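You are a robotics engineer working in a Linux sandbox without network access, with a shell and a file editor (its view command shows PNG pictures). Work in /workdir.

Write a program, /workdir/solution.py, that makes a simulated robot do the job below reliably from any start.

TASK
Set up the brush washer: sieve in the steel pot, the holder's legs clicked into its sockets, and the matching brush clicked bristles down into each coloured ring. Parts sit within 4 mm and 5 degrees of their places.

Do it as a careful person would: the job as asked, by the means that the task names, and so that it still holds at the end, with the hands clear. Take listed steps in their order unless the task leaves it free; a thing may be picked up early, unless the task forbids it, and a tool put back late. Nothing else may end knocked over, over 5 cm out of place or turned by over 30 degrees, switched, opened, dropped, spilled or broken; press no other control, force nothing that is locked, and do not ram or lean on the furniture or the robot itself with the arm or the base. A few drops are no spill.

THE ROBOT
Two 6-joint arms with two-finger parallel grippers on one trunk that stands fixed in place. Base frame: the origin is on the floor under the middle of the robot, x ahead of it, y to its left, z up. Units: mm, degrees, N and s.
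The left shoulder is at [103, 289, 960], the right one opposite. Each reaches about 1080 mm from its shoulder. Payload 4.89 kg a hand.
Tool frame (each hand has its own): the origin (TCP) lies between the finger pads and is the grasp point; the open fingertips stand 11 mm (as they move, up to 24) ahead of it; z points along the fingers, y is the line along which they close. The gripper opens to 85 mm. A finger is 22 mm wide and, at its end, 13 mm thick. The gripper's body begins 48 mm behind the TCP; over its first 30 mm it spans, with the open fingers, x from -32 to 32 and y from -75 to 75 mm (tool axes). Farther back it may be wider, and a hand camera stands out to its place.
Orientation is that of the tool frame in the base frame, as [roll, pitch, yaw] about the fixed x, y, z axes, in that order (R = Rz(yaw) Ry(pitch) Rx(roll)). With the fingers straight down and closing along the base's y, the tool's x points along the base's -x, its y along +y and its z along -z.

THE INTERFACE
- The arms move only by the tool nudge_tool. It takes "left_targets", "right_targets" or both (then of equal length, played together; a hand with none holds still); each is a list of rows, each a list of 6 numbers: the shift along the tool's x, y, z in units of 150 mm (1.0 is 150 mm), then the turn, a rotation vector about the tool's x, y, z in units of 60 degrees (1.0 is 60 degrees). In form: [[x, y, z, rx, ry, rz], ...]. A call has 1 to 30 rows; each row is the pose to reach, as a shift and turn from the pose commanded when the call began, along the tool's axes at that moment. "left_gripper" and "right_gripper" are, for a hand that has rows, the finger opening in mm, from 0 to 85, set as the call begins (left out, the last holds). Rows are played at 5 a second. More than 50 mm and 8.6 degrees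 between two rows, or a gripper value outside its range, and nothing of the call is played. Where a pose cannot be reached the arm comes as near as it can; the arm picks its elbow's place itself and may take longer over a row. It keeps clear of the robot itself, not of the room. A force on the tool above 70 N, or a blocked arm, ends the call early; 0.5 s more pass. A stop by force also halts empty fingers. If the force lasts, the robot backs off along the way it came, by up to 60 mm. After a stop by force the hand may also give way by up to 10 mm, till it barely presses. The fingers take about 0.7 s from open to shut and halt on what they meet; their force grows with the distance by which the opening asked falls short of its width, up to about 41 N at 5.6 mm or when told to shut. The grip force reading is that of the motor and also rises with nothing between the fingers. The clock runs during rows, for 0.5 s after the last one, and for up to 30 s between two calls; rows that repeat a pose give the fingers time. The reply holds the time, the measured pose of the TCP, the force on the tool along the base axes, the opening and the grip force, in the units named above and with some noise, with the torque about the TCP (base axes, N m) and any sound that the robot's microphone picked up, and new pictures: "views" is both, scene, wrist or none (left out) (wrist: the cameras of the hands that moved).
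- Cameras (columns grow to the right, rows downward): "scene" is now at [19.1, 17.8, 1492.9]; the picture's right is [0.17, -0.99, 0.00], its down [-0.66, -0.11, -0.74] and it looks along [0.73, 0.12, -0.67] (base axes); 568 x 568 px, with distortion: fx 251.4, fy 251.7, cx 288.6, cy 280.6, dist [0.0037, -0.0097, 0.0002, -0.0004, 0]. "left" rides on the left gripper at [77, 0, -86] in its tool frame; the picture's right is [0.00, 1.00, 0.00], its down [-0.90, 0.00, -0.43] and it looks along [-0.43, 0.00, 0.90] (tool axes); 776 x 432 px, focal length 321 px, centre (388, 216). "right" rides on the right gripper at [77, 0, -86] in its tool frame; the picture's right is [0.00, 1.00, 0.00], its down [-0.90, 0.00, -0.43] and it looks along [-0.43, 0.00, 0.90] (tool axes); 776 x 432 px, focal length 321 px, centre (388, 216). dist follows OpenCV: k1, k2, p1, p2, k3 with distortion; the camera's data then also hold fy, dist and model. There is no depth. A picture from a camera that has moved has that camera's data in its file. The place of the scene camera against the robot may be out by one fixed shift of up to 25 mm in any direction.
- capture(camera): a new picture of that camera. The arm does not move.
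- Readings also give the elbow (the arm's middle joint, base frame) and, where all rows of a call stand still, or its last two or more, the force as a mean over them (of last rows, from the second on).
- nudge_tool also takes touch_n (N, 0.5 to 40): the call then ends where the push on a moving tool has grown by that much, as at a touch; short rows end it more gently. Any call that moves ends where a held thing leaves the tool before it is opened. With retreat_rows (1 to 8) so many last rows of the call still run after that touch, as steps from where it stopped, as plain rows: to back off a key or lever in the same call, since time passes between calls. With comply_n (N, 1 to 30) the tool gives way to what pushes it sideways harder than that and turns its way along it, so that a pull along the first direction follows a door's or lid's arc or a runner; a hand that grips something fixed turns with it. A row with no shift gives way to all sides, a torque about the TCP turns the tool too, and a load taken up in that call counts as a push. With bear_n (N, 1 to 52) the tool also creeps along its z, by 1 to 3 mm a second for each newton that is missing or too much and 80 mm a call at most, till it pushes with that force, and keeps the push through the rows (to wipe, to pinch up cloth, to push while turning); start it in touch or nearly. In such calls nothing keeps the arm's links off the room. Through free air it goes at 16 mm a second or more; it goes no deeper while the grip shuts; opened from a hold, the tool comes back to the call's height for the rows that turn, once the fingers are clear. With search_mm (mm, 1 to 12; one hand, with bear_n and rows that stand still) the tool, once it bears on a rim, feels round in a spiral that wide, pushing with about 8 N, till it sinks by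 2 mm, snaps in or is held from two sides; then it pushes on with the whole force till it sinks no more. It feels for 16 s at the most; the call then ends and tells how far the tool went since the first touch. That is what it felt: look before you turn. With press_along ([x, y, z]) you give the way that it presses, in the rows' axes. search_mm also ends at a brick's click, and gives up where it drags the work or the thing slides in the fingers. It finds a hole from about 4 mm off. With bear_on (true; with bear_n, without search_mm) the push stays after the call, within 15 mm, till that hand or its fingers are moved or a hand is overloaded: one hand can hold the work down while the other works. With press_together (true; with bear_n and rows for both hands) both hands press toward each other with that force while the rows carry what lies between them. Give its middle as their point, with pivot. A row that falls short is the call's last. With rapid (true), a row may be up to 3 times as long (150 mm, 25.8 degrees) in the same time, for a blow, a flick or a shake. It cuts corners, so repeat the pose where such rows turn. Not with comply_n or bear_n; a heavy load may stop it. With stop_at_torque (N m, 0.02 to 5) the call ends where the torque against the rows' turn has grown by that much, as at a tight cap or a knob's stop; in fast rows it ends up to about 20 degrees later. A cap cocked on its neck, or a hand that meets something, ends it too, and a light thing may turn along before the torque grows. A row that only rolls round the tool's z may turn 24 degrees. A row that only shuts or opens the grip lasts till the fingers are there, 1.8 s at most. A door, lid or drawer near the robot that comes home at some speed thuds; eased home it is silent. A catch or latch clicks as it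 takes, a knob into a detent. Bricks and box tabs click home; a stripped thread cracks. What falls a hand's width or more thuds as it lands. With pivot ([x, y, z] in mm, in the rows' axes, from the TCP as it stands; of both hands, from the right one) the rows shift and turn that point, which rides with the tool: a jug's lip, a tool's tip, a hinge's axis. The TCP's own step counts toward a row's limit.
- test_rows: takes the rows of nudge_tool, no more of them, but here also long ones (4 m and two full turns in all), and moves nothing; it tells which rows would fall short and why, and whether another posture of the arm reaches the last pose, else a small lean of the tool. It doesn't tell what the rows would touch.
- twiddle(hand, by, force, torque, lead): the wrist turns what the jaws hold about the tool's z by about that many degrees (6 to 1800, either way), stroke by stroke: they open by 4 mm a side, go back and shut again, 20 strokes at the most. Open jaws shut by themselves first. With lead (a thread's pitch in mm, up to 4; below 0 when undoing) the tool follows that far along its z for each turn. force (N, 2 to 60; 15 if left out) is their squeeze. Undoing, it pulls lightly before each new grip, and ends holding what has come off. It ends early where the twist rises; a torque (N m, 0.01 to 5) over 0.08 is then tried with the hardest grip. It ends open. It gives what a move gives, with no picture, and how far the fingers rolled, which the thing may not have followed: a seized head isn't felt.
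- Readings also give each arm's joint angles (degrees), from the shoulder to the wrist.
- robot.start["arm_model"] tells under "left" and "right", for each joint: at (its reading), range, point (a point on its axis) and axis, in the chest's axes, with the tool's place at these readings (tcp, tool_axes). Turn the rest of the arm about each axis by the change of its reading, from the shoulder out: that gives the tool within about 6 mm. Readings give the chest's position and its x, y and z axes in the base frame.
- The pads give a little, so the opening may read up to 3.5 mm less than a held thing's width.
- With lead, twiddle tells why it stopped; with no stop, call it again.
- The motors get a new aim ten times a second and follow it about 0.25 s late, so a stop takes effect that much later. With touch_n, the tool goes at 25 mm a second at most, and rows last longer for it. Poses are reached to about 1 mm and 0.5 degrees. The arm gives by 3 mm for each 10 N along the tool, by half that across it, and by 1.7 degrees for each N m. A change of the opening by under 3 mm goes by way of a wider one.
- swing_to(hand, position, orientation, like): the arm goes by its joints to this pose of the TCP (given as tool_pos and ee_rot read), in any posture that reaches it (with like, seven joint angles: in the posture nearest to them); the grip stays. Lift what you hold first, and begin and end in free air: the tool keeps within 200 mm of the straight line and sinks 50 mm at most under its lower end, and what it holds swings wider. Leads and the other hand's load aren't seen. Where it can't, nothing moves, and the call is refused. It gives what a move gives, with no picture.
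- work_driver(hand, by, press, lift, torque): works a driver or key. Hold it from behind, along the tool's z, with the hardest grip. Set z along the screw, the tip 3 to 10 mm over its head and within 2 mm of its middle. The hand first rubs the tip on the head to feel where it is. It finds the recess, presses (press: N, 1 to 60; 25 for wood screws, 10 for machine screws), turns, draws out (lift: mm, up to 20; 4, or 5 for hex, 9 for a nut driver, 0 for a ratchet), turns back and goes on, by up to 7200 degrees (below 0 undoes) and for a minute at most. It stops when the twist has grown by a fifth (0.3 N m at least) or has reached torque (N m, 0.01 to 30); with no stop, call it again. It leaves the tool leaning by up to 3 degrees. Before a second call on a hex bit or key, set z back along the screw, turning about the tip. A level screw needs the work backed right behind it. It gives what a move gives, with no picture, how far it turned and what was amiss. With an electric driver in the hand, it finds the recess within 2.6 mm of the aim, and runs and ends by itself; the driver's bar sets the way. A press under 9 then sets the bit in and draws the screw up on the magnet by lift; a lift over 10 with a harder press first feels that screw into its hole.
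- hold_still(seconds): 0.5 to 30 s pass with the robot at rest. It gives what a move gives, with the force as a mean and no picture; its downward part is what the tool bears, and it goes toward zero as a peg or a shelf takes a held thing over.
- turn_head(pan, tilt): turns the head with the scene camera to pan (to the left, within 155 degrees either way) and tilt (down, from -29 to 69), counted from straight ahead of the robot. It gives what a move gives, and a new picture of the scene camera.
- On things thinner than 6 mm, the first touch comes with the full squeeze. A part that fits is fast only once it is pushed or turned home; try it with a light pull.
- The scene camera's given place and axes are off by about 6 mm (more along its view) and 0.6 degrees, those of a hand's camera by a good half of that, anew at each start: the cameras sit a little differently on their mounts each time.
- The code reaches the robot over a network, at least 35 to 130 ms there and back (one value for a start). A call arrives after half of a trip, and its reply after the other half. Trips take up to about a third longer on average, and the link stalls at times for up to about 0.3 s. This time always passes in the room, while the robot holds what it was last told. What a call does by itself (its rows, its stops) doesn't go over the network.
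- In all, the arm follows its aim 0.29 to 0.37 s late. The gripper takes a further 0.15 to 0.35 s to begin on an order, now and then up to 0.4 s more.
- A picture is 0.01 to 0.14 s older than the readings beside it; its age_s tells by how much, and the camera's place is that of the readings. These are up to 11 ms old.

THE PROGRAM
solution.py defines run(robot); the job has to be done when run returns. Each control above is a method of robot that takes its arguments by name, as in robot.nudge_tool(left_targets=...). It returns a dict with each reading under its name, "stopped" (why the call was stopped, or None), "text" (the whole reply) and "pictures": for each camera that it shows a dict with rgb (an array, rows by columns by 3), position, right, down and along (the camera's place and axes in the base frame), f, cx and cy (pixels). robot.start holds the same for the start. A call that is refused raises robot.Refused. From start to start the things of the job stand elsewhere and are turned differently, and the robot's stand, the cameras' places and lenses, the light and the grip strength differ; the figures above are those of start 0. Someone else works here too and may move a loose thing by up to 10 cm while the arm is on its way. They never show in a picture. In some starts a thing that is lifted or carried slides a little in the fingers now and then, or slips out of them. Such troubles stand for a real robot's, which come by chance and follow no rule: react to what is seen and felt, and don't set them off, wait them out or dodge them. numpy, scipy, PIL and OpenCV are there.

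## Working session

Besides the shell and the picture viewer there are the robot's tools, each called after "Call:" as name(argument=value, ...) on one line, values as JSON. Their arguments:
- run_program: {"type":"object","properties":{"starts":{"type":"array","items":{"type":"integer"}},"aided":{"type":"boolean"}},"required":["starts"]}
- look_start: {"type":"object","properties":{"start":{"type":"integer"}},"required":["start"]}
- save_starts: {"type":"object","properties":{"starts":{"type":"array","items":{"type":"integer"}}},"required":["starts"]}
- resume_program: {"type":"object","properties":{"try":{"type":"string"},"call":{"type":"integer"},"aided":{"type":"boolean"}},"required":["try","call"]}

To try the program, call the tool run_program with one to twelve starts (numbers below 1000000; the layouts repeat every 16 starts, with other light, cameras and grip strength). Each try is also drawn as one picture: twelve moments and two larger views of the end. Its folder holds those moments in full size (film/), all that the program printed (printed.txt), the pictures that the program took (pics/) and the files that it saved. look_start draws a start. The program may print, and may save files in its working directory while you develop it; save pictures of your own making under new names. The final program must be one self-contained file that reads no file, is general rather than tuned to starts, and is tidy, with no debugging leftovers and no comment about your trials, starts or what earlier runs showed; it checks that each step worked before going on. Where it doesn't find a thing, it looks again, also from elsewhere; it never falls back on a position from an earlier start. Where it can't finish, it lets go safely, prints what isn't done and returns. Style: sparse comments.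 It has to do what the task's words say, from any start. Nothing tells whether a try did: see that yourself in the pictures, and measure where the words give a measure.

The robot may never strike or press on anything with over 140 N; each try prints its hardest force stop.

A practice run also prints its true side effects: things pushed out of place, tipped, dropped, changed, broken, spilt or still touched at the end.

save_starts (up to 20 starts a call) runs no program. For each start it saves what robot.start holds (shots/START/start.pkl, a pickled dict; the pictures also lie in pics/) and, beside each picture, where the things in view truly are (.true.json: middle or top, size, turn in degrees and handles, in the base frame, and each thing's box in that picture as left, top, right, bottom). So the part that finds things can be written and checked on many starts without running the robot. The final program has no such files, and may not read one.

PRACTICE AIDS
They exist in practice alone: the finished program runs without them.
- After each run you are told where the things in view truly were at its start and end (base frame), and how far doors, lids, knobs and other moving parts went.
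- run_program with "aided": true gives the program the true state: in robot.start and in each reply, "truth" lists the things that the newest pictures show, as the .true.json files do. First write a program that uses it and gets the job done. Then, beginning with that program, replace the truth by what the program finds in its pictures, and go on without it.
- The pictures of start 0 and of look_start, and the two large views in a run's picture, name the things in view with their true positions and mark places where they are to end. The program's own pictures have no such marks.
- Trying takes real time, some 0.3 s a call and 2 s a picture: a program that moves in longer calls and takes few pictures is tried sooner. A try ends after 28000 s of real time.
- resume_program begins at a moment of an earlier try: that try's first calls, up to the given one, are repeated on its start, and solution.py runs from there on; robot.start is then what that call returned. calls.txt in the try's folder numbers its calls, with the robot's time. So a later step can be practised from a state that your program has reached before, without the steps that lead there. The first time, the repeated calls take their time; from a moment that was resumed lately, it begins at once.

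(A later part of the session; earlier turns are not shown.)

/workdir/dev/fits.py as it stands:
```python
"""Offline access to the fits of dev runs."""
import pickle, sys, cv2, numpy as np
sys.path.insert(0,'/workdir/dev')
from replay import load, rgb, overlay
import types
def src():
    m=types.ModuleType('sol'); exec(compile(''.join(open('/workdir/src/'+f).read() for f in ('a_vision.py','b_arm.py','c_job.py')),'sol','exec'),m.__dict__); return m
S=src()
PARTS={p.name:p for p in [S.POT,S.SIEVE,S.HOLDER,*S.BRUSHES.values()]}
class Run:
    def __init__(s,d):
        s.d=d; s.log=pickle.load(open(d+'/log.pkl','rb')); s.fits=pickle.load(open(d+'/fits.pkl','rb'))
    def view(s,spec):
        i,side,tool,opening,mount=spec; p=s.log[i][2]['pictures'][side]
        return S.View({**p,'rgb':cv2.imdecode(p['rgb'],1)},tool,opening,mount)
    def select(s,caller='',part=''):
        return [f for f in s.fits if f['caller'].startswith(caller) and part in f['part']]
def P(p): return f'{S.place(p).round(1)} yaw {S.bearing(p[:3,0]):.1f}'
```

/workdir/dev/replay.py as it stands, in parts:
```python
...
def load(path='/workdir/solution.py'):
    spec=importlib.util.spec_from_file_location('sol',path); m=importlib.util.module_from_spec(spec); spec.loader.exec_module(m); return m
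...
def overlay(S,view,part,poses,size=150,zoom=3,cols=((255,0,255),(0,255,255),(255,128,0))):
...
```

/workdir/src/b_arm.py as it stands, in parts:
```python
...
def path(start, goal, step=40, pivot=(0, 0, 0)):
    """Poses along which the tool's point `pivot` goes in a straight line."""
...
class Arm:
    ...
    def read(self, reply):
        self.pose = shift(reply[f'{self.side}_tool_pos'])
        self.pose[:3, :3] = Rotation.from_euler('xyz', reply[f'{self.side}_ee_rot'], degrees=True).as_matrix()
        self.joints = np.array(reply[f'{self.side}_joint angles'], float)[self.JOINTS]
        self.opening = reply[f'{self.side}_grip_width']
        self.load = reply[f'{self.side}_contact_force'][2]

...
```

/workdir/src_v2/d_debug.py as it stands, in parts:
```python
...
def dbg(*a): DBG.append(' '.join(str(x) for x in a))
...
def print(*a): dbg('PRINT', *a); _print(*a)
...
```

```bash
cd /workdir; for s in 1 11 12; do echo == $s; n=$(grep -n "PRINT STEP" runs/017_start$s/dbg.txt | tail -1 | cut -d: -f1); tail -n +$n runs/017_start$s/dbg.txt | grep -v "holder n9\| n[0-9]*[02468] score.*zzz" | grep -v "n32\|n64\|n96\|n128\|n160\|n192\|n224" | head -24 | cut -c1-165 | sed 's/detect_any_way_up<locate<holder//'; done; python - <<'EOF'
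import pickle
log=pickle.load(open('runs/017_start12/log.pkl','rb'))
for n,k,r in log[-10:]: print(n, r.get('left_joint angles'))
EOF
cat > dev/tip4.py <<'EOF'
import sys,time,re; sys.path.insert(0,'/workdir/dev')
from fits import *
outs=[]
for s in (1,11):
    d=f'runs/017_start{s}'; R=Run(d); L=open(d+'/dbg.txt').read().split('\n')
    k=[i for i,l in enumerate(L) if 'STEP' in l][-1]
    pics=[int(re.match(r'#(\d+)',l).group(1)) for j,l in enumerate(L) if j>k and ' pic ' in l and 'look_at' in l]
    for i in (pics*3)[:3]:
        f=[f for f in R.fits if f['views'][0][0]==i][-1]
        outs.append(overlay(S,R.view(f['views'][0]),S.TIPPED,[f['pose']],size=250,zoom=2)); print(s,i,f['score'])
cv2.imwrite('pics/tip.png',np.vstack([np.hstack(outs[:3]),np.hstack(outs[3:])]))
EOF
sed -i 's/^PARTS=.*//' dev/fits.py; python dev/tip4.py
```

```text
== 1
PRINT STEP [873, 416, 822] tilt 152 az 87 leg 38@92 -> 27@77 [900, 436, 844] tilt 80 az -30
#112 t332 l fingers<stand_up<holder [826.0, 375.5, 966.2] [ 180   10 -141] F [-0.1, -0.7, 0.5] w 44.8  
#113 t335 l travel<stand_up<holder [824.7, 400.7, 1020.8] [178  52 -91] F [0.0, -0.1, 0.3] w 44.8  
#114 t341 l stand_up<holder [823.6, 399.7, 888.8] [176  52 -92] F [0.3, 0.2, 0.8] w 44.8  
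#115 t344 l fingers<stand_up<holder [823.6, 399.8, 889.0] [177  52 -92] F [-0.2, -0.2, 0.7] w 5.0  
#116 t345 l travel<carry<stand_up [825.0, 401.7, 1019.8] [176  52 -93] F [-0.8, -0.3, -0.7] w 5.0  
#117 t350 l travel<carry<stand_up [946.7, 393.6, 1020.4] [118 -15 159] F [0.0, 0.5, -1.0] w 5.0  
#118 t356 l stand_up<holder [947.1, 393.6, 902.0] [118 -15 159] F [-0.2, -1.2, -0.4] w 5.0  stopped in row 26 (left hand): the force on the tool changed
#119 t358 l fingers<stand_up<holder [947.1, 393.7, 902.1] [118 -15 159] F [0.1, -0.1, -0.3] w 44.7  
#120 t360 l stand_up<holder [937.3, 350.3, 924.2] [118 -15 159] F [1.1, -0.2, 0.1] w 44.7  
#121 t362 l stand_up<holder [936.0, 349.1, 1020.3] [118 -15 159] F [0.1, -0.3, -0.5] w 44.7  
#122 t365 l fingers<look_closely<locate [936.0, 349.1, 1020.5] [118 -15 159] F [0.0, -0.1, 0.2] w 84.6  
#123 t368 l travel<look_at<look_closely [880.2, 437.7, 965.4] [-180    0 -179] F [0.6, -0.5, -0.4] w 84.6  
#124 t369 l look_at<look_closely<locate [878.6, 435.1, 964.5] [ 180    0 -179] F [-0.2, 0.5, -0.2] w 84.6  
#125 pic left look<look<look_at
   fit detect_any_way_up<locate<_fast_locate tipped holder n16 score 0.26 [916.2 424.4 849.3] yaw 69.1 xz 21.3 moved [ 0.6 -0.1 -1.3] 5.2
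   fit detect_any_way_up<locate<_fast_locate tipped holder n16 score 0.23 [936.9 437.8 835.5] yaw -159.8 xz 19.0 moved [ 3.5  1.1 -4.5] 5.6
#126 t393 l travel<locate<_fast_locate [651.6, 350.2, 1130.0] [ 180   15 -180] F [0.2, 1.6, 0.9] w 84.6  
#127 pic left look<look<locate
   fit detect_any_way_up<locate<_fast_locate tipped holder n16 score 0.71 [902.8 434.6 844.2] yaw 65.1 xz -30.0 moved [-1.  -0.3  0.9] 5.0
#128 t424 l travel<look_at<look_closely [880.7, 434.5, 964.1] [-180    0 -179] F [0.0, -0.3, 0.2] w 84.6  
#129 t424 l look_at<look_closely<locate [881.5, 433.5, 965.4] [ 180    0 -179] F [0.3, 0.0, 0.4] w 84.6  
#130 pic left look<look<look_at
   fit detect_any_way_up<locate<_fast_locate tipped holder n16 score 0.27 [902.2 435.7 856. ] yaw 61.8 xz -19.0 moved [-1.7 -0.3  1.3] 6.1
== 11
PRINT STEP [745, 435, 821] tilt 150 az 175 leg 27@114 -> 27@-77 [799, 476, 844] tilt 80 az 30
#127 t384 l fingers<stand_up<holder [697.1, 393.2, 964.9] [ 180   10 -139] F [-0.2, -0.3, -1.2] w 44.6  
#128 t388 l travel<stand_up<holder [776.8, 428.8, 1022.1] [-138   53  -18] F [-0.8, 0.5, -0.1] w 44.6  
#129 t393 l stand_up<holder [776.5, 429.4, 898.6] [-138   53  -18] F [0.1, 0.0, -0.7] w 44.6  
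#130 t396 l fingers<stand_up<holder [776.5, 429.5, 898.6] [-138   53  -18] F [0.2, -0.1, -0.2] w 4.7  
#131 t397 l travel<carry<stand_up [777.3, 428.2, 1020.3] [-139   53  -18] F [-0.5, 0.4, -1.1] w 4.7  
#132 t403 l travel<carry<stand_up [846.7, 517.6, 1020.3] [-118  -15 -159] F [0.3, 0.8, -0.5] w 4.7  
#133 t409 l stand_up<holder [846.3, 518.6, 901.3] [-118  -15 -159] F [0.8, 0.2, -0.3] w 4.7  stopped in row 26 (left hand): the force on the tool changed
#134 t412 l fingers<stand_up<holder [846.2, 518.7, 901.3] [-118  -15 -159] F [-0.3, -0.4, 0.4] w 44.9  
#135 t414 l stand_up<holder [836.2, 561.0, 924.1] [-118  -14 -159] F [-0.3, -1.0, 0.1] w 44.9  
#136 t415 l stand_up<holder [836.0, 562.4, 1019.8] [-118  -14 -159] F [-0.3, 0.3, 0.9] w 44.9  
#137 t418 l fingers<look_closely<locate [836.0, 562.2, 1020.2] [-118  -14 -159] F [-0.7, 0.0, -1.0] w 84.7  
#138 t421 l travel<look_at<look_closely [778.0, 474.2, 965.7] [-180    0 -175] F [0.1, -0.2, 0.7] w 84.7  
#139 t422 l look_at<look_closely<locate [777.8, 473.7, 964.8] [-180    0 -176] F [0.1, 1.1, -1.0] w 84.7  
#140 pic left look<look<look_at
   fit detect_any_way_up<locate<_fast_locate tipped holder n16 score 0.22 [803.6 489.3 867.5] yaw -155.0 xz 41.2 moved [ 0.6 -0.6 -5.2] 11.7
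   fit detect_any_way_up<locate<_fast_locate tipped holder n16 score 0.24 [808.8 484.7 843.8] yaw 8.8 xz -22.0 moved [ 5.5  1.3 -8.6] 2.2
#141 t438 l travel<locate<_fast_locate [649.9, 348.6, 1128.8] [ 180   15 -180] F [0.2, 0.7, 0.4] w 84.7  
#142 pic left look<look<locate
#143 t458 l travel<look_at<look_closely [777.9, 470.3, 970.4] [-180    0 -176] F [-0.6, 0.8, 0.7] w 84.7  
#144 t459 l look_at<look_closely<locate [774.3, 469.7, 966.3] [-180    0 -176] F [1.2, -0.3, 1.1] w 84.7  
#145 pic left look<look<look_at
   fit detect_any_way_up<locate<_fast_locate tipped holder n16 score 0.21 [802.7 484.1 854.5] yaw 9.2 xz -23.5 moved [ 5.7 -1.  -9.7] 8.9
   fit detect_any_way_up<locate<_fast_locate tipped holder n16 score 0.23 [804.2 484.9 849.5] yaw 8.3 xz -19.9 moved [ 1.3  0.7 -4.4] 9.0
== 12
PRINT STEP [719, 333, 822] tilt 150 az 178 leg 25@-117 -> 27@-92 [723, 470, 844] tilt 80 az 15
#114 t302 l fingers<stand_up<holder [667.7, 299.4, 964.8] [ 180   10 -147] F [0.4, -0.1, 0.2] w 44.8  
#115 t305 l travel<stand_up<holder [679.1, 399.9, 1020.9] [-135  -54 -168] F [1.0, -0.5, 0.3] w 44.8  
#116 t311 l stand_up<holder [681.1, 399.2, 869.6] [-135  -54 -168] F [-0.1, -0.2, 0.5] w 44.8  
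#117 t313 l stand_up<holder [679.3, 399.6, 855.4] [-135  -53 -168] F [-0.3, -0.2, -0.1] w 44.8  
#118 t315 l fingers<stand_up<holder [679.3, 399.6, 855.4] [-135  -53 -168] F [0.0, -0.3, -0.4] w 4.5  
#119 t317 l travel<carry<stand_up [679.6, 399.8, 1020.2] [-135  -53 -168] F [0.7, -0.5, -1.5] w 4.5  
#120 t322 l travel<carry<stand_up [780.2, 499.1, 1019.7] [118  15   6] F [0.5, 0.5, -3.0] w 4.5  
#121 t328 l stand_up<holder [777.5, 497.0, 901.5] [118  15   6] F [0.0, -0.3, -1.5] w 4.5  stopped in row 26 (left hand): the force on the tool changed
#122 t330 l fingers<stand_up<holder [777.4, 497.1, 901.6] [118  15   6] F [-0.5, 0.0, 0.3] w 44.8  
#123 t332 l stand_up<holder [778.1, 541.2, 924.3] [118  15   6] F [0.4, 0.1, -0.2] w 44.8  
#124 t334 l stand_up<holder [779.4, 541.4, 1019.2] [118  15   6] F [-0.6, 0.5, -0.2] w 44.8  
#125 t337 l fingers<look_closely<locate [779.3, 541.2, 1019.5] [118  15   6] F [0.6, -0.2, 0.1] w 84.5  
PRINT Trouble: the left hand cannot get a view
PRINT Trouble: the left hand cannot get a view
PRINT Trouble: the left hand cannot get a view
PRINT Trouble: the left hand cannot get a view
PRINT Trouble: the left hand cannot get a view
PRINT Trouble: the left hand cannot get a view
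PRINT Trouble: the left hand cannot get a view
PRINT Trouble: the left hand cannot get a view
PRINT Trouble: the left hand cannot get a view
PRINT Trouble: the left hand cannot get a view
PRINT Trouble: the left hand cannot get a view
nudge_tool [-24.2, 50.9, 0.0, 67.3, 59.1, 55.2, -9.2]
nudge_tool [-24.2, 50.9, 0.0, 67.3, 59.1, 55.2, -9.2]
nudge_tool [-24.2, 42.9, 0.0, 56.4, 40.1, 55.2, -9.1]
nudge_tool [-32.0, 47.4, 0.0, 49.2, 49.6, 41.9, 141.3]
nudge_tool [-31.9, 52.0, 0.0, 58.3, 62.8, 42.2, 140.9]
nudge_tool [-31.9, 52.0, 0.0, 58.3, 62.8, 42.2, 140.9]
nudge_tool [-34.5, 54.1, 0.0, 50.6, 55.3, 44.2, 138.3]
nudge_tool [-34.5, 51.5, 0.0, 41.3, 43.5, 44.2, 138.5]
nudge_tool [-34.5, 51.6, 0.0, 41.2, 43.4, 44.2, 138.4]
nudge_tool [-34.5, 51.6, 0.0, 41.2, 43.4, 44.2, 138.4]
1 125 0.22596441378220933
1 130 0.2345342190306424
1 135 0.20088332735090944
11 140 0.2426036962150382
11 145 0.2325556979419043
11 154 0.2595657627050385
```

View /workdir/pics/tip.png

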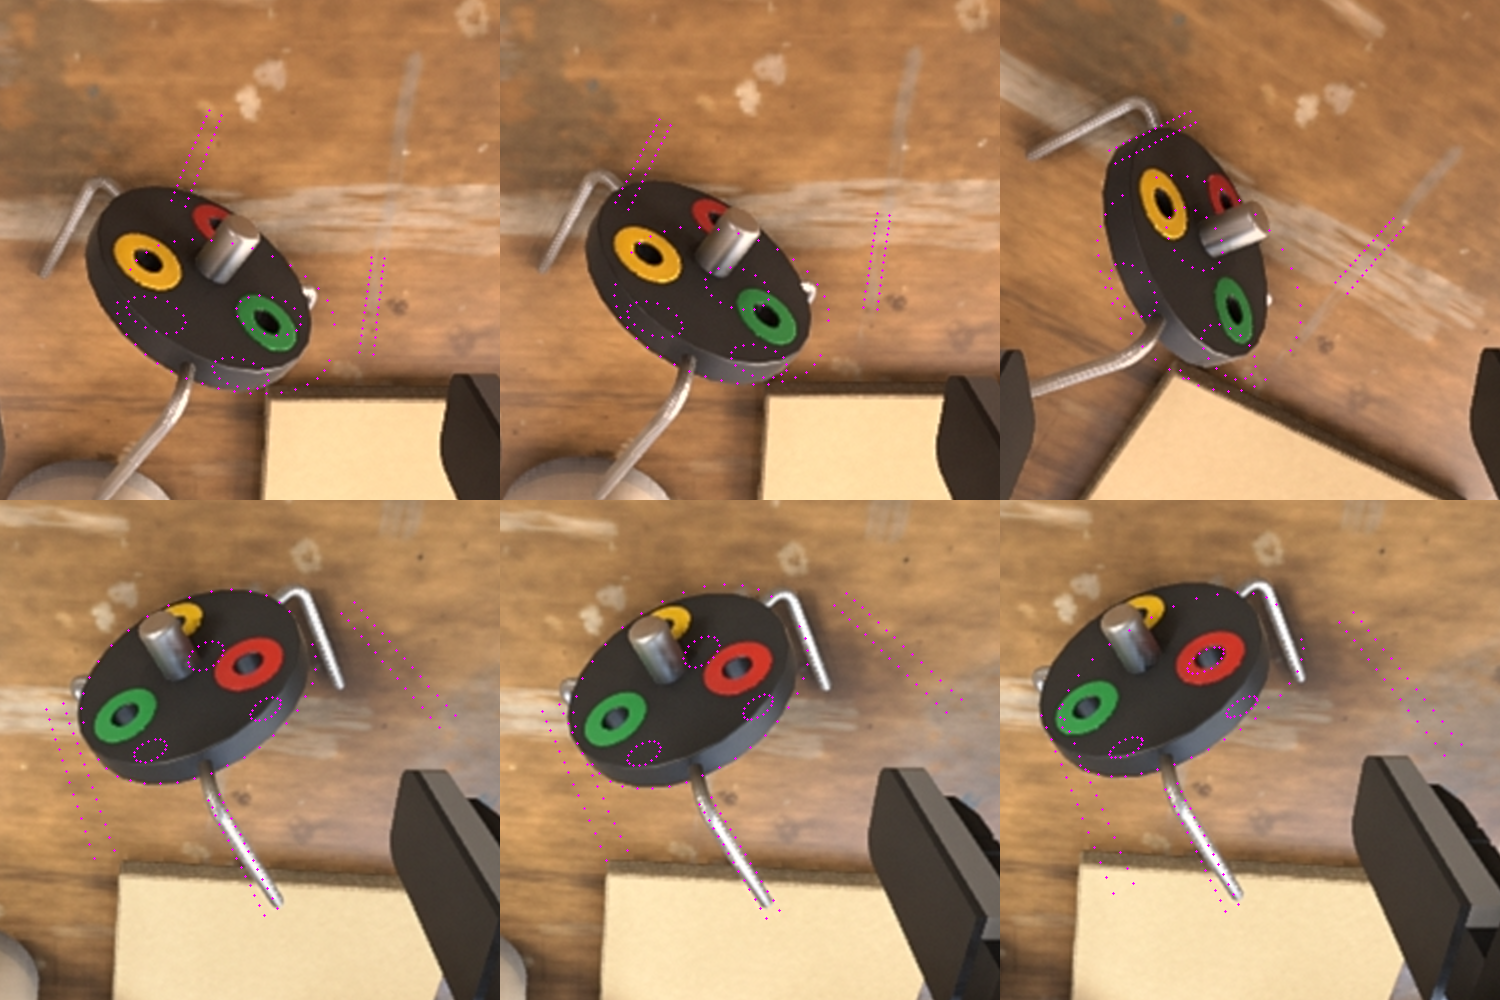

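```bash
cd /workdir && wc -l src/*.py && cat dev/build.sh && cat src/a_vision.py
```

```text
  394 src/a_vision.py
  170 src/b_arm.py
  557 src/c_job.py
   51 src/d_debug.py
   29 src/e_fault.py
 1201 total
#!/bin/bash
cd /workdir/src
if [ "$1" = final ]; then cat a_vision.py b_arm.py c_job.py > ../solution.py; else cat a_vision.py b_arm.py c_job.py d_debug.py > ../solution.py; fi
if [ "$1" = fault ]; then python -c "import sys;print(open('e_fault.py').read() % sys.argv[1])" "$2" >> ../solution.py; fi
python -c "import ast;ast.parse(open('/workdir/solution.py').read())" && wc -l ../solution.py
"""Sets up the brush washer: sieve into the pot, holder onto the pot, a brush into each ring.

Poses are 4 x 4 matrices in the base frame; lengths are in mm and angles in degrees.
"""
import re
from collections import namedtuple
from contextlib import suppress
from copy import copy
from itertools import product

import cv2
import numpy as np
from scipy import fft, ndimage
from scipy.spatial.transform import Rotation

X, Y, Z = np.eye(3)
TABLE = 800
LOWEST = TABLE + 165  # an empty hand at this height is above all that stands on the table
CAMERA, SIGHT = np.array([77, 0, -86.]), np.array([-.43, 0, .903])  # in the tool frame


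# Geometry

def shift(offset):
    pose = np.eye(4)
    pose[:3, 3] = offset
    return pose


def turn(vector):
    pose = np.eye(4)
    pose[:3, :3] = Rotation.from_rotvec(vector, degrees=True).as_matrix()
    return pose


def twist(six):
    return shift(six[:3]) @ turn(six[3:6])


def inv(pose):
    return np.linalg.inv(pose)


def apply(pose, points):
    return np.asarray(points) @ pose[:3, :3].T + pose[:3, 3]


def place(pose):
    return pose[:3, 3].copy()


def rotvec(pose):
    return Rotation.from_matrix(pose[:3, :3]).as_rotvec(degrees=True)


def norm(vector):
    return float(np.linalg.norm(vector))


def unit(vectors):
    return vectors / (np.linalg.norm(vectors, axis=-1, keepdims=True) + 1e-9)


def bearing(vector):
    return float(np.degrees(np.arctan2(vector[1], vector[0])))


def heading(angle):
    return turn(angle * Z)[:3, 0]


def angle_between(a, b):
    return float(np.degrees(np.arccos(np.clip(unit(a) @ unit(b), -1, 1))))


def wrap(angle, period=360):
    return (angle + period / 2) % period - period / 2


# The parts, as the edges that they show. Normals point to where the channel is higher.

Edge = namedtuple('Edge', 'channel points normals tangents')

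RINGS = {'yellow': 27 * heading(60), 'green': 27 * heading(180), 'red': 27 * heading(300)}
SOCKETS = [59 * heading(a) for a in (0, 120, 240)]


def circle(channel, radius, outward, count, centre=(0, 0, 0)):
    a = np.linspace(0, 2 * np.pi, count, endpoint=False)
    radial = np.stack([np.cos(a), np.sin(a), 0 * a], 1)
    return Edge(channel, centre + radius * radial, outward * radial, np.cross(Z, radial))


def joined(edges):
    return Edge(edges[0].channel, *(np.vstack(field) for field in list(zip(*edges))[1:]))


def socket_edges(eye):
    return [joined([circle('grey', radius, outward, 16, socket) for socket in SOCKETS])
            for radius, outward in ((3.7, 1), (6.8, -1))]


def pot_edges(eye):
    """Origin in the middle of the rim, x toward a socket."""
    rim = [circle('grey', 50.5, 1, 72), circle('grey', 52.3, -1, 72), circle('yellow', 52.3, 1, 72)]
    return rim + socket_edges(eye)


def sieve_edges(eye):
    """Origin in the middle of the disc's upper face."""
    rows = (14, 22.8, 31.5, 40.3)
    return [circle('blue', 46.8, -1, 120)] + [
        joined([circle('blue', r + side * 2.1, side, int(1.3 * r)) for r in rows]) for side in (-1, 1)]


def plate_edges(eye):
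    """The outline of the holder's plate, seen from any side."""
    rim, near = circle('grey', 43.05, 1, 36), np.sign(eye[2] + 6) * Z
    face = np.where(np.sum(rim.normals * (eye - rim.points), 1, keepdims=True) > 0, -near, near)
    return [Edge('grey', rim.points + 6 * (face - Z), rim.normals + face, rim.tangents)]


def holder_edges(eye):
    """Origin in the middle of the plate's upper face, x toward a leg."""
    return plate_edges(eye) + [circle(channel, 12.05, -1, 24, centre)
                               for colour, centre in RINGS.items() for channel in (colour, 'grey')]


def tipped_edges(eye):
    """The holder seen from any side: its plate, its legs, and the rings or the holes under them."""
    legs = np.array([socket + z * Z for socket in SOCKETS for z in range(-66, -12, 4)])
    crossing = (-6 - legs[:, 2:]) / (eye[2] - legs[:, 2:])
    legs = legs[(np.abs(crossing[:, 0] - .5) > .5) | (np.hypot(*(legs + crossing * (eye - legs)).T[:2]) > 48)]
    side = unit(np.cross(Z, eye - legs))
    edges = [joined([Edge('warm', legs + 2.7 * k * side, k * side, Z + 0 * legs) for k in (-1, 1)])]
    if abs(unit(eye)[2]) > .3:
        radius, outward, face = (12.05, -1, 0) if eye[2] > 0 else (6.3, 1, -12)
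        edges.append(joined([circle('grey', radius, outward, 16, centre + face * Z) for centre in RINGS.values()]))
    return edges + [plate_edges(eye)[0]._replace(channel='warm')]


BRUSH_PROFILE = np.array([(-132, 2.9), (-122, 3.3), (-102, 4.3), (-82, 5.2), (-66, 6), (-55, 6.4), (-30, 6.5),
                          (-3, 6.4), (1, 4.8), (29, 4.8), (31, 3.4), (62, 3.2)]).T


def brush_edges(colour):
    """Origin on the axis at the shoulder that seats in the ring, x toward the bristles."""
    def edges(eye):
        side = unit(np.cross(X, eye))

        def flanks(channel, stations, outward):
            radius = np.interp(stations, *BRUSH_PROFILE)[:, None]
            rows = np.ones_like(radius)
            return joined([Edge(channel, stations[:, None] * X + k * radius * side, k * outward * side * rows,
                                X * rows) for k in (-1, 1)])

        across = np.linspace(-.5, .5, 7)[:, None]
        rows = np.ones_like(across)
        ends = joined([Edge(colour, at * X + width * across * side, -np.sign(at) * X * rows, side * rows)
                       for at, width in ((29.3, 4.5), (-135.5, 2.5))])
        return [flanks(colour, np.r_[-130:-4:3., 4:28:3.], -1), flanks('yellow', np.r_[34:60:3.], 1), ends]
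    return edges


# `heights`: where a part's origin may lie above the table; `need`: the least score of a true match.
Part = namedtuple('Part', 'name shape heights angles need')

POT = Part('pot', pot_edges, (80,), range(0, 120, 3), .45)
POT_SOCKETS = POT._replace(shape=socket_edges, need=.3)
SIEVE = Part('sieve', sieve_edges, (14, 18), (0,), .34)
HOLDER = Part('holder', holder_edges, (68, 123, 148), range(0, 360, 5), .55)
TIPPED = Part('tipped holder', tipped_edges, (35,), range(0, 120, 15), .5)
BRUSHES = {colour: Part(f'{colour} brush', brush_edges(colour), (18, 6), range(0, 360, 3), .48) for colour in RINGS}


# Vision

CHANNELS = {
    'grey': lambda r, g, b: .3 * r + .59 * g + .11 * b,
    'blue': lambda r, g, b: b,
    'warm': lambda r, g, b: r * r / b,
    'red': lambda r, g, b: r / np.maximum(g, b),
    'green': lambda r, g, b: g / np.maximum(r, b),
    'yellow': lambda r, g, b: np.minimum(r, g) / b,
}

MOUNT_SIGMA = (4, 4, 7, .35, .35, .35)


class View:
    """A picture of a hand camera. `mount` is the arm's correction of that camera's place."""

    def __init__(self, picture, tool, opening, mount):
        axes = np.stack([picture[k] for k in ('right', 'down', 'along')], 1)
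        self.given = shift(picture['position'])
        self.given[:3, :3] = Rotation.from_matrix(axes).as_matrix()
        self.f, self.centre = picture['f'], np.array([picture['cx'], picture['cy']])
        self.planes = cv2.split(np.asarray(picture['rgb'], np.float32) + 15)
        self.tool, self.opening, self.mount = tool, opening, mount
        self.images = {}

    def camera(self):
        return self.given @ twist(self.mount)

    def eye(self, pose):
        return place(inv(pose) @ self.camera())

    def project(self, pose, points):
        seen = apply(inv(self.camera()) @ pose, points)
        return seen[..., :2] / np.maximum(seen[..., 2:], 1) * self.f + self.centre

    def visible(self, pose, points):
        """Which points lie in the picture and not behind the hand's own fingers."""
        pixels = self.project(pose, points)
        free = np.all((pixels > 4) & (pixels < np.array(self.planes[0].shape[::-1]) - 5), -1)
        eye = self.eye(self.tool)
        rays = apply(inv(self.tool) @ pose, points) - eye
        tip = 26 - 13 * (self.opening / 85) ** 2
        for face in (13, 0, -13):
            t = (face - eye[0]) / np.minimum(rays[..., 0], -1e-6)
            beside = np.abs(eye[1] + t * rays[..., 1]) - self.opening / 2
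            back = tip - eye[2] - t * rays[..., 2]
            free &= ~((t < 1) & (back > 0) & (beside > -2) & (beside < 16 + .8 * back))
        return free

    def sample(self, channel, pixels, blur=.6):
        if (channel, blur) not in self.images:
            self.images[channel, blur] = cv2.GaussianBlur(np.log(CHANNELS[channel](*self.planes)), (0, 0), blur)
        return cv2.remap(self.images[channel, blur], pixels.astype(np.float32), None, cv2.INTER_LINEAR,
                         borderMode=cv2.BORDER_REPLICATE)


def search(view, shape, pose, span, angles, count=1, cell=1.5):
    """The best matches of a shape within the x-y plane of `pose`, up to `span` away from it."""
    edges = shape(view.eye(pose) * Z)
    size = fft.next_fast_len(int(2 * (span + max(norm(p) for e in edges for p in e.points)) / cell))
    axis = (np.arange(size) - size // 2) * cell
    grid = np.stack([*np.meshgrid(axis, axis), np.zeros((size, size))], -1)
    pixels, visible = view.project(pose, grid), view.visible(pose, grid)
    blur = max(.6, .4 * cell * view.f / norm(view.eye(pose)))
    spectra = {}
    for channel in sorted({e.channel for e in edges}):
        dy, dx = np.gradient(view.sample(channel, pixels, blur), cell)
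        slope = (dx + 1j * dy) * visible / (np.hypot(dx, dy) + .05)
        spectra[channel] = fft.fft2(ndimage.gaussian_filter(slope, .6).astype(np.complex64))
    best, best_angle = np.zeros((2, size, size))
    for angle in angles:
        spin = turn(angle * Z)
        kernels = {channel: np.zeros((size, size), np.complex64) for channel in spectra}
        for e in edges:
            column, row = np.rint(apply(spin, e.points)[:, :2] / cell).astype(int).T
            np.add.at(kernels[e.channel], (row, column), apply(spin, e.normals) @ (1, 1j, 0))
        score = fft.ifft2(sum(spectra[c] * fft.fft2(kernels[c]).conj() for c in spectra)).real
        best_angle[score > best] = angle
        best = np.maximum(best, score)
    best[np.abs(grid).max(-1) > span] = -1
    matches = []
    for _ in range(count):
        peak = np.unravel_index(best.argmax(), best.shape)
        matches.append(pose @ shift(grid[peak]) @ turn(best_angle[peak] * Z))
        best[np.linalg.norm(grid - grid[peak], axis=-1) < 20] = -1
    return matches


def trace(view, pose, edge, reach):
    """Follows each point's normal in the picture to the nearest strong edge."""
    pixels = view.project(pose, edge.points)
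    normals = unit(view.project(pose, edge.points + edge.tangents) - pixels)[:, ::-1] * (1, -1)
    normals *= np.sign(np.sum(normals * (view.project(pose, edge.points + edge.normals) - pixels), 1))[:, None]
    t = np.arange(-reach - 2, reach + 2.01, .25)
    profile = view.sample(edge.channel, pixels[:, None] + t[:, None] * normals[:, None])
    slope = 4 * ndimage.gaussian_filter1d(profile, 2, axis=1, order=1)
    peak = (slope >= np.roll(slope, 1, 1)) & (slope > np.roll(slope, -1, 1)) & (np.abs(t) <= reach)
    merit = peak * np.sqrt(np.maximum(slope, 0)) * np.exp(-.5 * (t / reach) ** 2)
    k = merit.argmax(1)
    strength = np.where(merit.max(1) > 0, slope[np.arange(len(k)), k], 0)
    visible = view.visible(pose, edge.points)
    return pixels + t[k, None] * normals, normals, visible * np.clip(strength / .04 - .5, 0, 1), visible


def fit(views, shape, pose, sigma, frame=None, reaches=(8, 7, 5, 4, 3, 2, 2), mount=None, seen=None):
    """Refines a pose on the edges in the views; returns it with each view's score, from 0 to 1.

    `sigma` is the pose's freedom along and about the axes of `frame`. A camera `mount` is refined too,
    in place, starting from where the part was `seen` in each view.
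    """
    frame = pose if frame is None else frame
    pairs = [(i, edge) for i, view in enumerate(views) for edge in shape(view.eye(pose))]
    group = np.concatenate([[k] * len(edge.points) for k, (_, edge) in enumerate(pairs)])
    owner = np.array([i for i, _ in pairs])[group]
    state = np.zeros(6) if mount is None else np.r_[np.zeros(6), mount]
    free = len(state)
    sigma = np.r_[np.r_[sigma, MOUNT_SIGMA][:free], [.4] * len(pairs)]
    state = np.r_[state, np.zeros(len(pairs))]  # each edge may lie off by a bias of its own

    def moved(state):
        return frame @ twist(state) @ inv(frame) @ pose

    def misses(state):
        if mount is not None:
            mount[:] = state[6:12]
        now = moved(state)
        pixels = np.vstack([views[i].project(now, edge.points) for i, edge in pairs])
        return np.sum((pixels - hits) * normals, 1) + state[free:][group]

    for reach in reaches:
        traces = [trace(views[i], seen[i] if seen else moved(state), edge, 3 if seen else reach)
                  for i, edge in pairs]
        hits, normals, weight, visible = map(np.concatenate, zip(*traces))
        seen = None
        nudged = np.array([misses(state + .01 * d) for d in np.eye(len(state))[:free]])
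        jacobian = np.c_[(nudged - misses(state)).T / .01, np.eye(len(pairs))[group]]
        for scale in np.array([.5, .35, .25, .25]) * reach:
            miss = misses(state)
            weighted = jacobian.T * (weight / (1 + (miss / scale) ** 2) ** 2)
            state -= np.linalg.solve(weighted @ jacobian + np.diag(sigma ** -2.),
                                     weighted @ miss + state / sigma ** 2)
    agreed = np.bincount(owner, weight * np.exp(-misses(state) ** 2))
    return moved(state), agreed / np.maximum(np.bincount(owner, visible), .6 * np.bincount(owner))


def best_fit(views, part, guesses, sigma, frame=None):
    """The best pose that the guesses lead to, and its score in the view that shows it worst."""
    fits = [fit(views, part.shape, guess, sigma, frame) for guess in guesses]
    pose, scores = max(fits, key=lambda result: result[1].min())
    return pose, scores.min()


def turn_to_sockets(view, pot):
    """The pot's pose, turned about its axis until the sockets match; None if they do not show."""
    guesses = [pot @ turn(angle * Z) for angle in POT.angles]
    pose, score = best_fit([view], POT_SOCKETS, guesses, (.5, .5, .3, .05, .05, 1))
    return shift(place(pot)) @ turn(bearing(pose[:3, 0]) * Z) if score > POT_SOCKETS.need else None


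def rise_to_rest(part, pose):
    return min((TABLE + height - pose[2, 3] for height in part.heights), key=abs)


def detect(view, part, around, span, cell):
    """Looks for a part that rests within `span` of a place; returns its pose or None."""
    def best_match(*sweeps):
        planes = [shift([*around[:2], TABLE + height]) for height in part.heights]
        guesses = [guess for plane, angles in product(planes, sweeps)
                   for guess in search(view, part.shape, plane, span, angles, 3, cell)]
        return best_fit([view], part, guesses, (6, 6, 3, .1, .1, 5))

    pose, score = best_match(part.angles)
    if part.name.endswith('brush') and score > .6 * part.need:  # a brush looks much the same end for end
        finer = bearing(pose[:3, 0]) + np.arange(-3, 3.1, .75)
        pose, score = best_match(finer, finer + 180)
    if score > part.need and part is POT:
        pose = turn_to_sockets(view, pose)
    if score < part.need or pose is None:
        return None
    rise, ray = rise_to_rest(part, pose), place(view.camera() - pose)
    return shift(ray * rise / ray[2]) @ pose if abs(rise) < 7 else pose


def grey_discs(view, around, span, channel, contrast):
    """Poses of the middle of the holder's plate that would explain the patches that are low in a channel."""
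    plane, axis = shift([*around[:2], TABLE + TIPPED.heights[0]]), np.arange(-span - 45, span + 45, 1.5)
    grid = np.stack(np.broadcast_arrays(axis, axis[:, None], 0), -1)
    visible, level = view.visible(plane, grid), view.sample(channel, view.project(plane, grid), 1)
    low = ndimage.binary_closing(visible & (level < np.median(level[visible]) - contrast), iterations=3)
    labels, count = ndimage.label(ndimage.binary_opening(ndimage.binary_fill_holes(low), iterations=2))
    for patch in (grid[labels == i + 1] for i in range(count)):
        ray = view.eye(plane) - patch.mean(0)
        across = turn(unit(np.cross(Z, ray)) * angle_between(Z, ray))
        outline = apply(inv(across), patch)[:, :2]
        axes = np.linalg.eigh(np.cov(outline.T))[1]
        width, length = np.ptp(outline @ axes, axis=0) + 1.5
        centre = plane @ shift(patch.mean(0) + ray * max(0, 1 - 86 / length))
        if length > 65 and centre[2, 3] < TABLE + 140 and 1.5 ** 2 * len(patch) > .5 * width * length:
            tilt = np.degrees(np.arccos(min(width / length, 1))) + 8
            for side in (-1, 1):
                yield centre @ across @ turn(bearing(axes[:, 1]) * Z) @ turn(side * tilt * X)


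def detect_any_way_up(view, part, around, span, cell):
    """Like `detect`, for a holder that may have fallen over."""
    pose = detect(view, part, around, span, cell)
    if pose is not None:
        return pose
    for channel, contrast in (('warm', .7), ('yellow', .17)):
        guesses = [disc @ turn(flip * X) @ turn(spin * Z) @ shift(6 * Z) for disc, flip, spin in
                   product(grey_discs(view, around, span, channel, contrast), (0, 180), TIPPED.angles)]
        if guesses:
            pose, _ = best_fit([view], TIPPED, guesses, (8,) * 6)
            guesses = [pose @ turn(lean * heading(angle)) for lean in (5, 14) for angle in range(0, 360, 45)]
            pose, score = best_fit([view], TIPPED, guesses, (8,) * 6)
            if score > TIPPED.need:
                return pose
    return None
```

```bash
cd /workdir && cat src/b_arm.py
```

```text
# The arms

class Trouble(Exception):
    """A step did not go as it should."""


def facing(angle, tilt):
    """Fingers down with the camera behind them as seen along `angle`, then tilted forward."""
    return turn(angle * Z) @ turn(-tilt * Y) @ np.diag([-1., 1, -1, 1])


def path(start, goal, step=40, pivot=(0, 0, 0)):
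    """Poses along which the tool's point `pivot` goes in a straight line."""
    spin = rotvec(inv(start) @ goal)
    a, b = apply(start, pivot), apply(goal, pivot)
    length = norm(b - a) + np.radians(norm(spin)) * norm(pivot)
    count = int(max(length / step, norm(spin) / 7)) + 1
    poses = [start @ turn(spin * (i + 1) / count) for i in range(count)]
    return [shift(a + (b - a) * (i + 1) / count - apply(pose, pivot)) @ pose for i, pose in enumerate(poses)]


class Arm:
    JOINTS = [0, 1, 3, 4, 5, 6]
    HULL = np.array([*product((-35, 35), (-75, 75), (-48,)), *product((105,), (-50, 50), (-62, -130)),
                     *product((-50, 50), (-50, 50), (-130, -290))])

    def __init__(self, robot, side, listen):
        self.robot, self.side, self.listen = robot, side, listen
        model = robot.start['arm_model'][side]
        chest = shift(robot.start['chest position'])
        chest[:3, :3] = np.transpose(robot.start['chest axes'])
        self.zero, self.limits, points, axes = (
            np.array(model[key], float)[self.JOINTS] for key in ('at', 'range', 'point', 'axis'))
        self.points, self.axes = apply(chest, points), axes @ chest[:3, :3].T
        tool = shift(model['tcp'])
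        tool[:3, :3] = np.transpose(model['tool_axes'])
        self.tool_at_zero = chest @ tool
        self.mount = np.zeros(6)
        self.obstacles = np.empty((0, 3))
        self.hold = None  # the held part's pose in the tool frame
        self.read(robot.start)

    def read(self, reply):
        self.pose = shift(reply[f'{self.side}_tool_pos'])
        self.pose[:3, :3] = Rotation.from_euler('xyz', reply[f'{self.side}_ee_rot'], degrees=True).as_matrix()
        self.joints = np.array(reply[f'{self.side}_joint angles'], float)[self.JOINTS]
        self.opening = reply[f'{self.side}_grip_width']
        self.load = reply[f'{self.side}_contact_force'][2]

    def call(self, control, **arguments):
        try:
            reply = control(**arguments)
        except self.robot.Refused as refusal:
            raise Trouble(refusal) from None
        self.listen(str(reply.get('heard')))
        return reply

    def outward(self, point):
        return bearing(point - self.points[0])

    def solve(self, goal, joints):
        for _ in range(30):
            link, points, axes = np.eye(4), [], []
            spins = Rotation.from_rotvec(self.axes * (joints - self.zero)[:, None], degrees=True).as_matrix()
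            for point, axis, spin in zip(self.points, self.axes, spins):
                points.append(apply(link, point))
                axes.append(link[:3, :3] @ axis)
                joint = shift(point - spin @ point)
                joint[:3, :3] = spin
                link = link @ joint
            pose = link @ self.tool_at_zero
            error = np.r_[place(goal - pose), 200 * np.radians(rotvec(goal @ inv(pose)))]
            if norm(error) < .5:
                return joints if min(points[3][2], points[4][2]) > TABLE + 75 else None
            jacobian = np.c_[np.cross(axes, place(pose) - points), 200 * np.array(axes)].T
            change = np.degrees(np.linalg.solve(jacobian.T @ jacobian + 100 * np.eye(6), jacobian.T @ error))
            joints = np.clip(joints + change * min(1, 20 / np.abs(change).max()), *self.limits.T)
        return None

    def clear(self, pose, opening):
        """Whether fingers, links, body and camera keep off the obstacles and the table."""
        seen = apply(inv(pose), self.obstacles)
        x, y, z = seen[:, 0], np.abs(seen[:, 1]), seen[:, 2]
        fingers = (np.abs(x) < 19) & (y < opening / 2 + 21) & (-15 < z) & (z < 31)
        body = (np.abs(x) < 42) & (y < 80) & (-250 < z) & (z < -40)
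        links = (np.abs(x) < 28) & (y < opening / 2 + 45) & (-40 <= z) & (z <= -15)
        camera = (0 < x) & (x < 105) & (y < 50) & (-130 < z) & (z < -62)
        return not np.any(fingers | links | body | camera) and apply(pose, self.HULL)[:, 2].min() > TABLE + 8

    def after(self, goals, opening, elbow, pivot):
        """A copy of the arm as it would be after going through these poses, or None if it cannot."""
        arm = copy(self)
        margin = np.array([3, 3, min(elbow, self.joints[2]) - 3, 3, 3, 3])
        for goal in goals:
            for pose in path(arm.pose, goal, 30, pivot):
                joints = self.solve(pose, arm.joints)
                if (joints is None or np.abs(joints - arm.joints).max() > 25 or not self.clear(pose, opening)
                        or np.any(joints < self.limits[:, 0] + margin) or np.any(joints > self.limits[:, 1] - 3)):
                    return None
                arm.pose, arm.joints = pose, joints
        return arm

    def route(self, goals, opening, elbow=10, pivot=(0, 0, 0)):
        """The goals, preceded by a detour if need be, and the arm after them; or None twice."""
        middle = place(self.pose + goals[0]) / 2
        away, neutral = heading(self.outward(middle)), facing(self.outward(middle), 20)
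        low, high = shift(middle - 40 * away) @ neutral, shift([*middle[:2], TABLE + 330] - 110 * away) @ neutral
        for detour in ([], [low], [shift(60 * Z) @ self.pose, high], [shift(20 * Z - 80 * away) @ self.pose, high]):
            arm = self.after(detour + goals, opening, elbow, pivot)
            if arm:
                return detour + goals, arm
        return None, None

    def travel(self, goal, pivot=(0, 0, 0)):
        route, _ = self.route([goal], self.opening, pivot=pivot)
        if route is None:
            raise Trouble(f'the {self.side} hand has no way to where it must go')
        for pose in route:
            self.move(pose, pivot=pivot)

    def move(self, goal, step=40, pivot=(0, 0, 0), touch=None, opening=None, wait=0):
        """Goes straight to the goal; returns whether a touch ended the move before it."""
        poses = path(self.pose, goal, step, pivot) + [goal] * wait
        for i in range(0, len(poses), 30):
            steps = [inv(self.pose) @ pose for pose in poses[i:i + 30]]
            order = {f'{self.side}_targets': [np.r_[place(s) / 150, rotvec(s) / 60].tolist() for s in steps]}
            if opening is not None:
                order[f'{self.side}_gripper'] = opening
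            if touch:
                order['touch_n'] = touch
            reply = self.call(self.robot.nudge_tool, **order)
            self.read(reply)
            if self.hold is not None and self.opening < 1.5:
                self.hold = None
                raise Trouble('the part slipped out of the fingers')
            if touch and 'changed by as much' in (reply['stopped'] or ''):
                return True
            if reply['stopped'] or 'out of reach' in reply['text']:
                raise Trouble(reply['stopped'] or f'the {self.side} arm fell short')
        return False

    def settle(self, goal, tolerance=.7):
        for _ in range(5):
            if norm(place(goal - self.pose)) < tolerance:
                break
            self.move(goal, 10)

    def fingers(self, opening):
        if opening:
            self.hold = None
        if abs(opening - self.opening) > 3:
            self.move(self.pose, opening=opening, wait=5)

    def look(self):
        reply = self.call(self.robot.capture, camera=self.side)
        return View(reply['pictures'][self.side], self.pose, self.opening, self.mount)

    def look_at(self, target, distance, turns):
        """Looks at a point from the first that is in reach of these (heading, tilt) pairs."""
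        for angle, tilt in turns:
            hand = facing(angle, tilt)
            pose = shift(target - apply(hand, CAMERA + distance * SIGHT)) @ hand
            pose = shift(apply(hand, SIGHT) / apply(hand, SIGHT)[2] * max(0, LOWEST - pose[2, 3])) @ pose
            if self.route([pose], self.opening)[1]:
                self.travel(pose)
                self.move(pose)
                return self.look()
        raise Trouble(f'the {self.side} hand cannot get a view')
```

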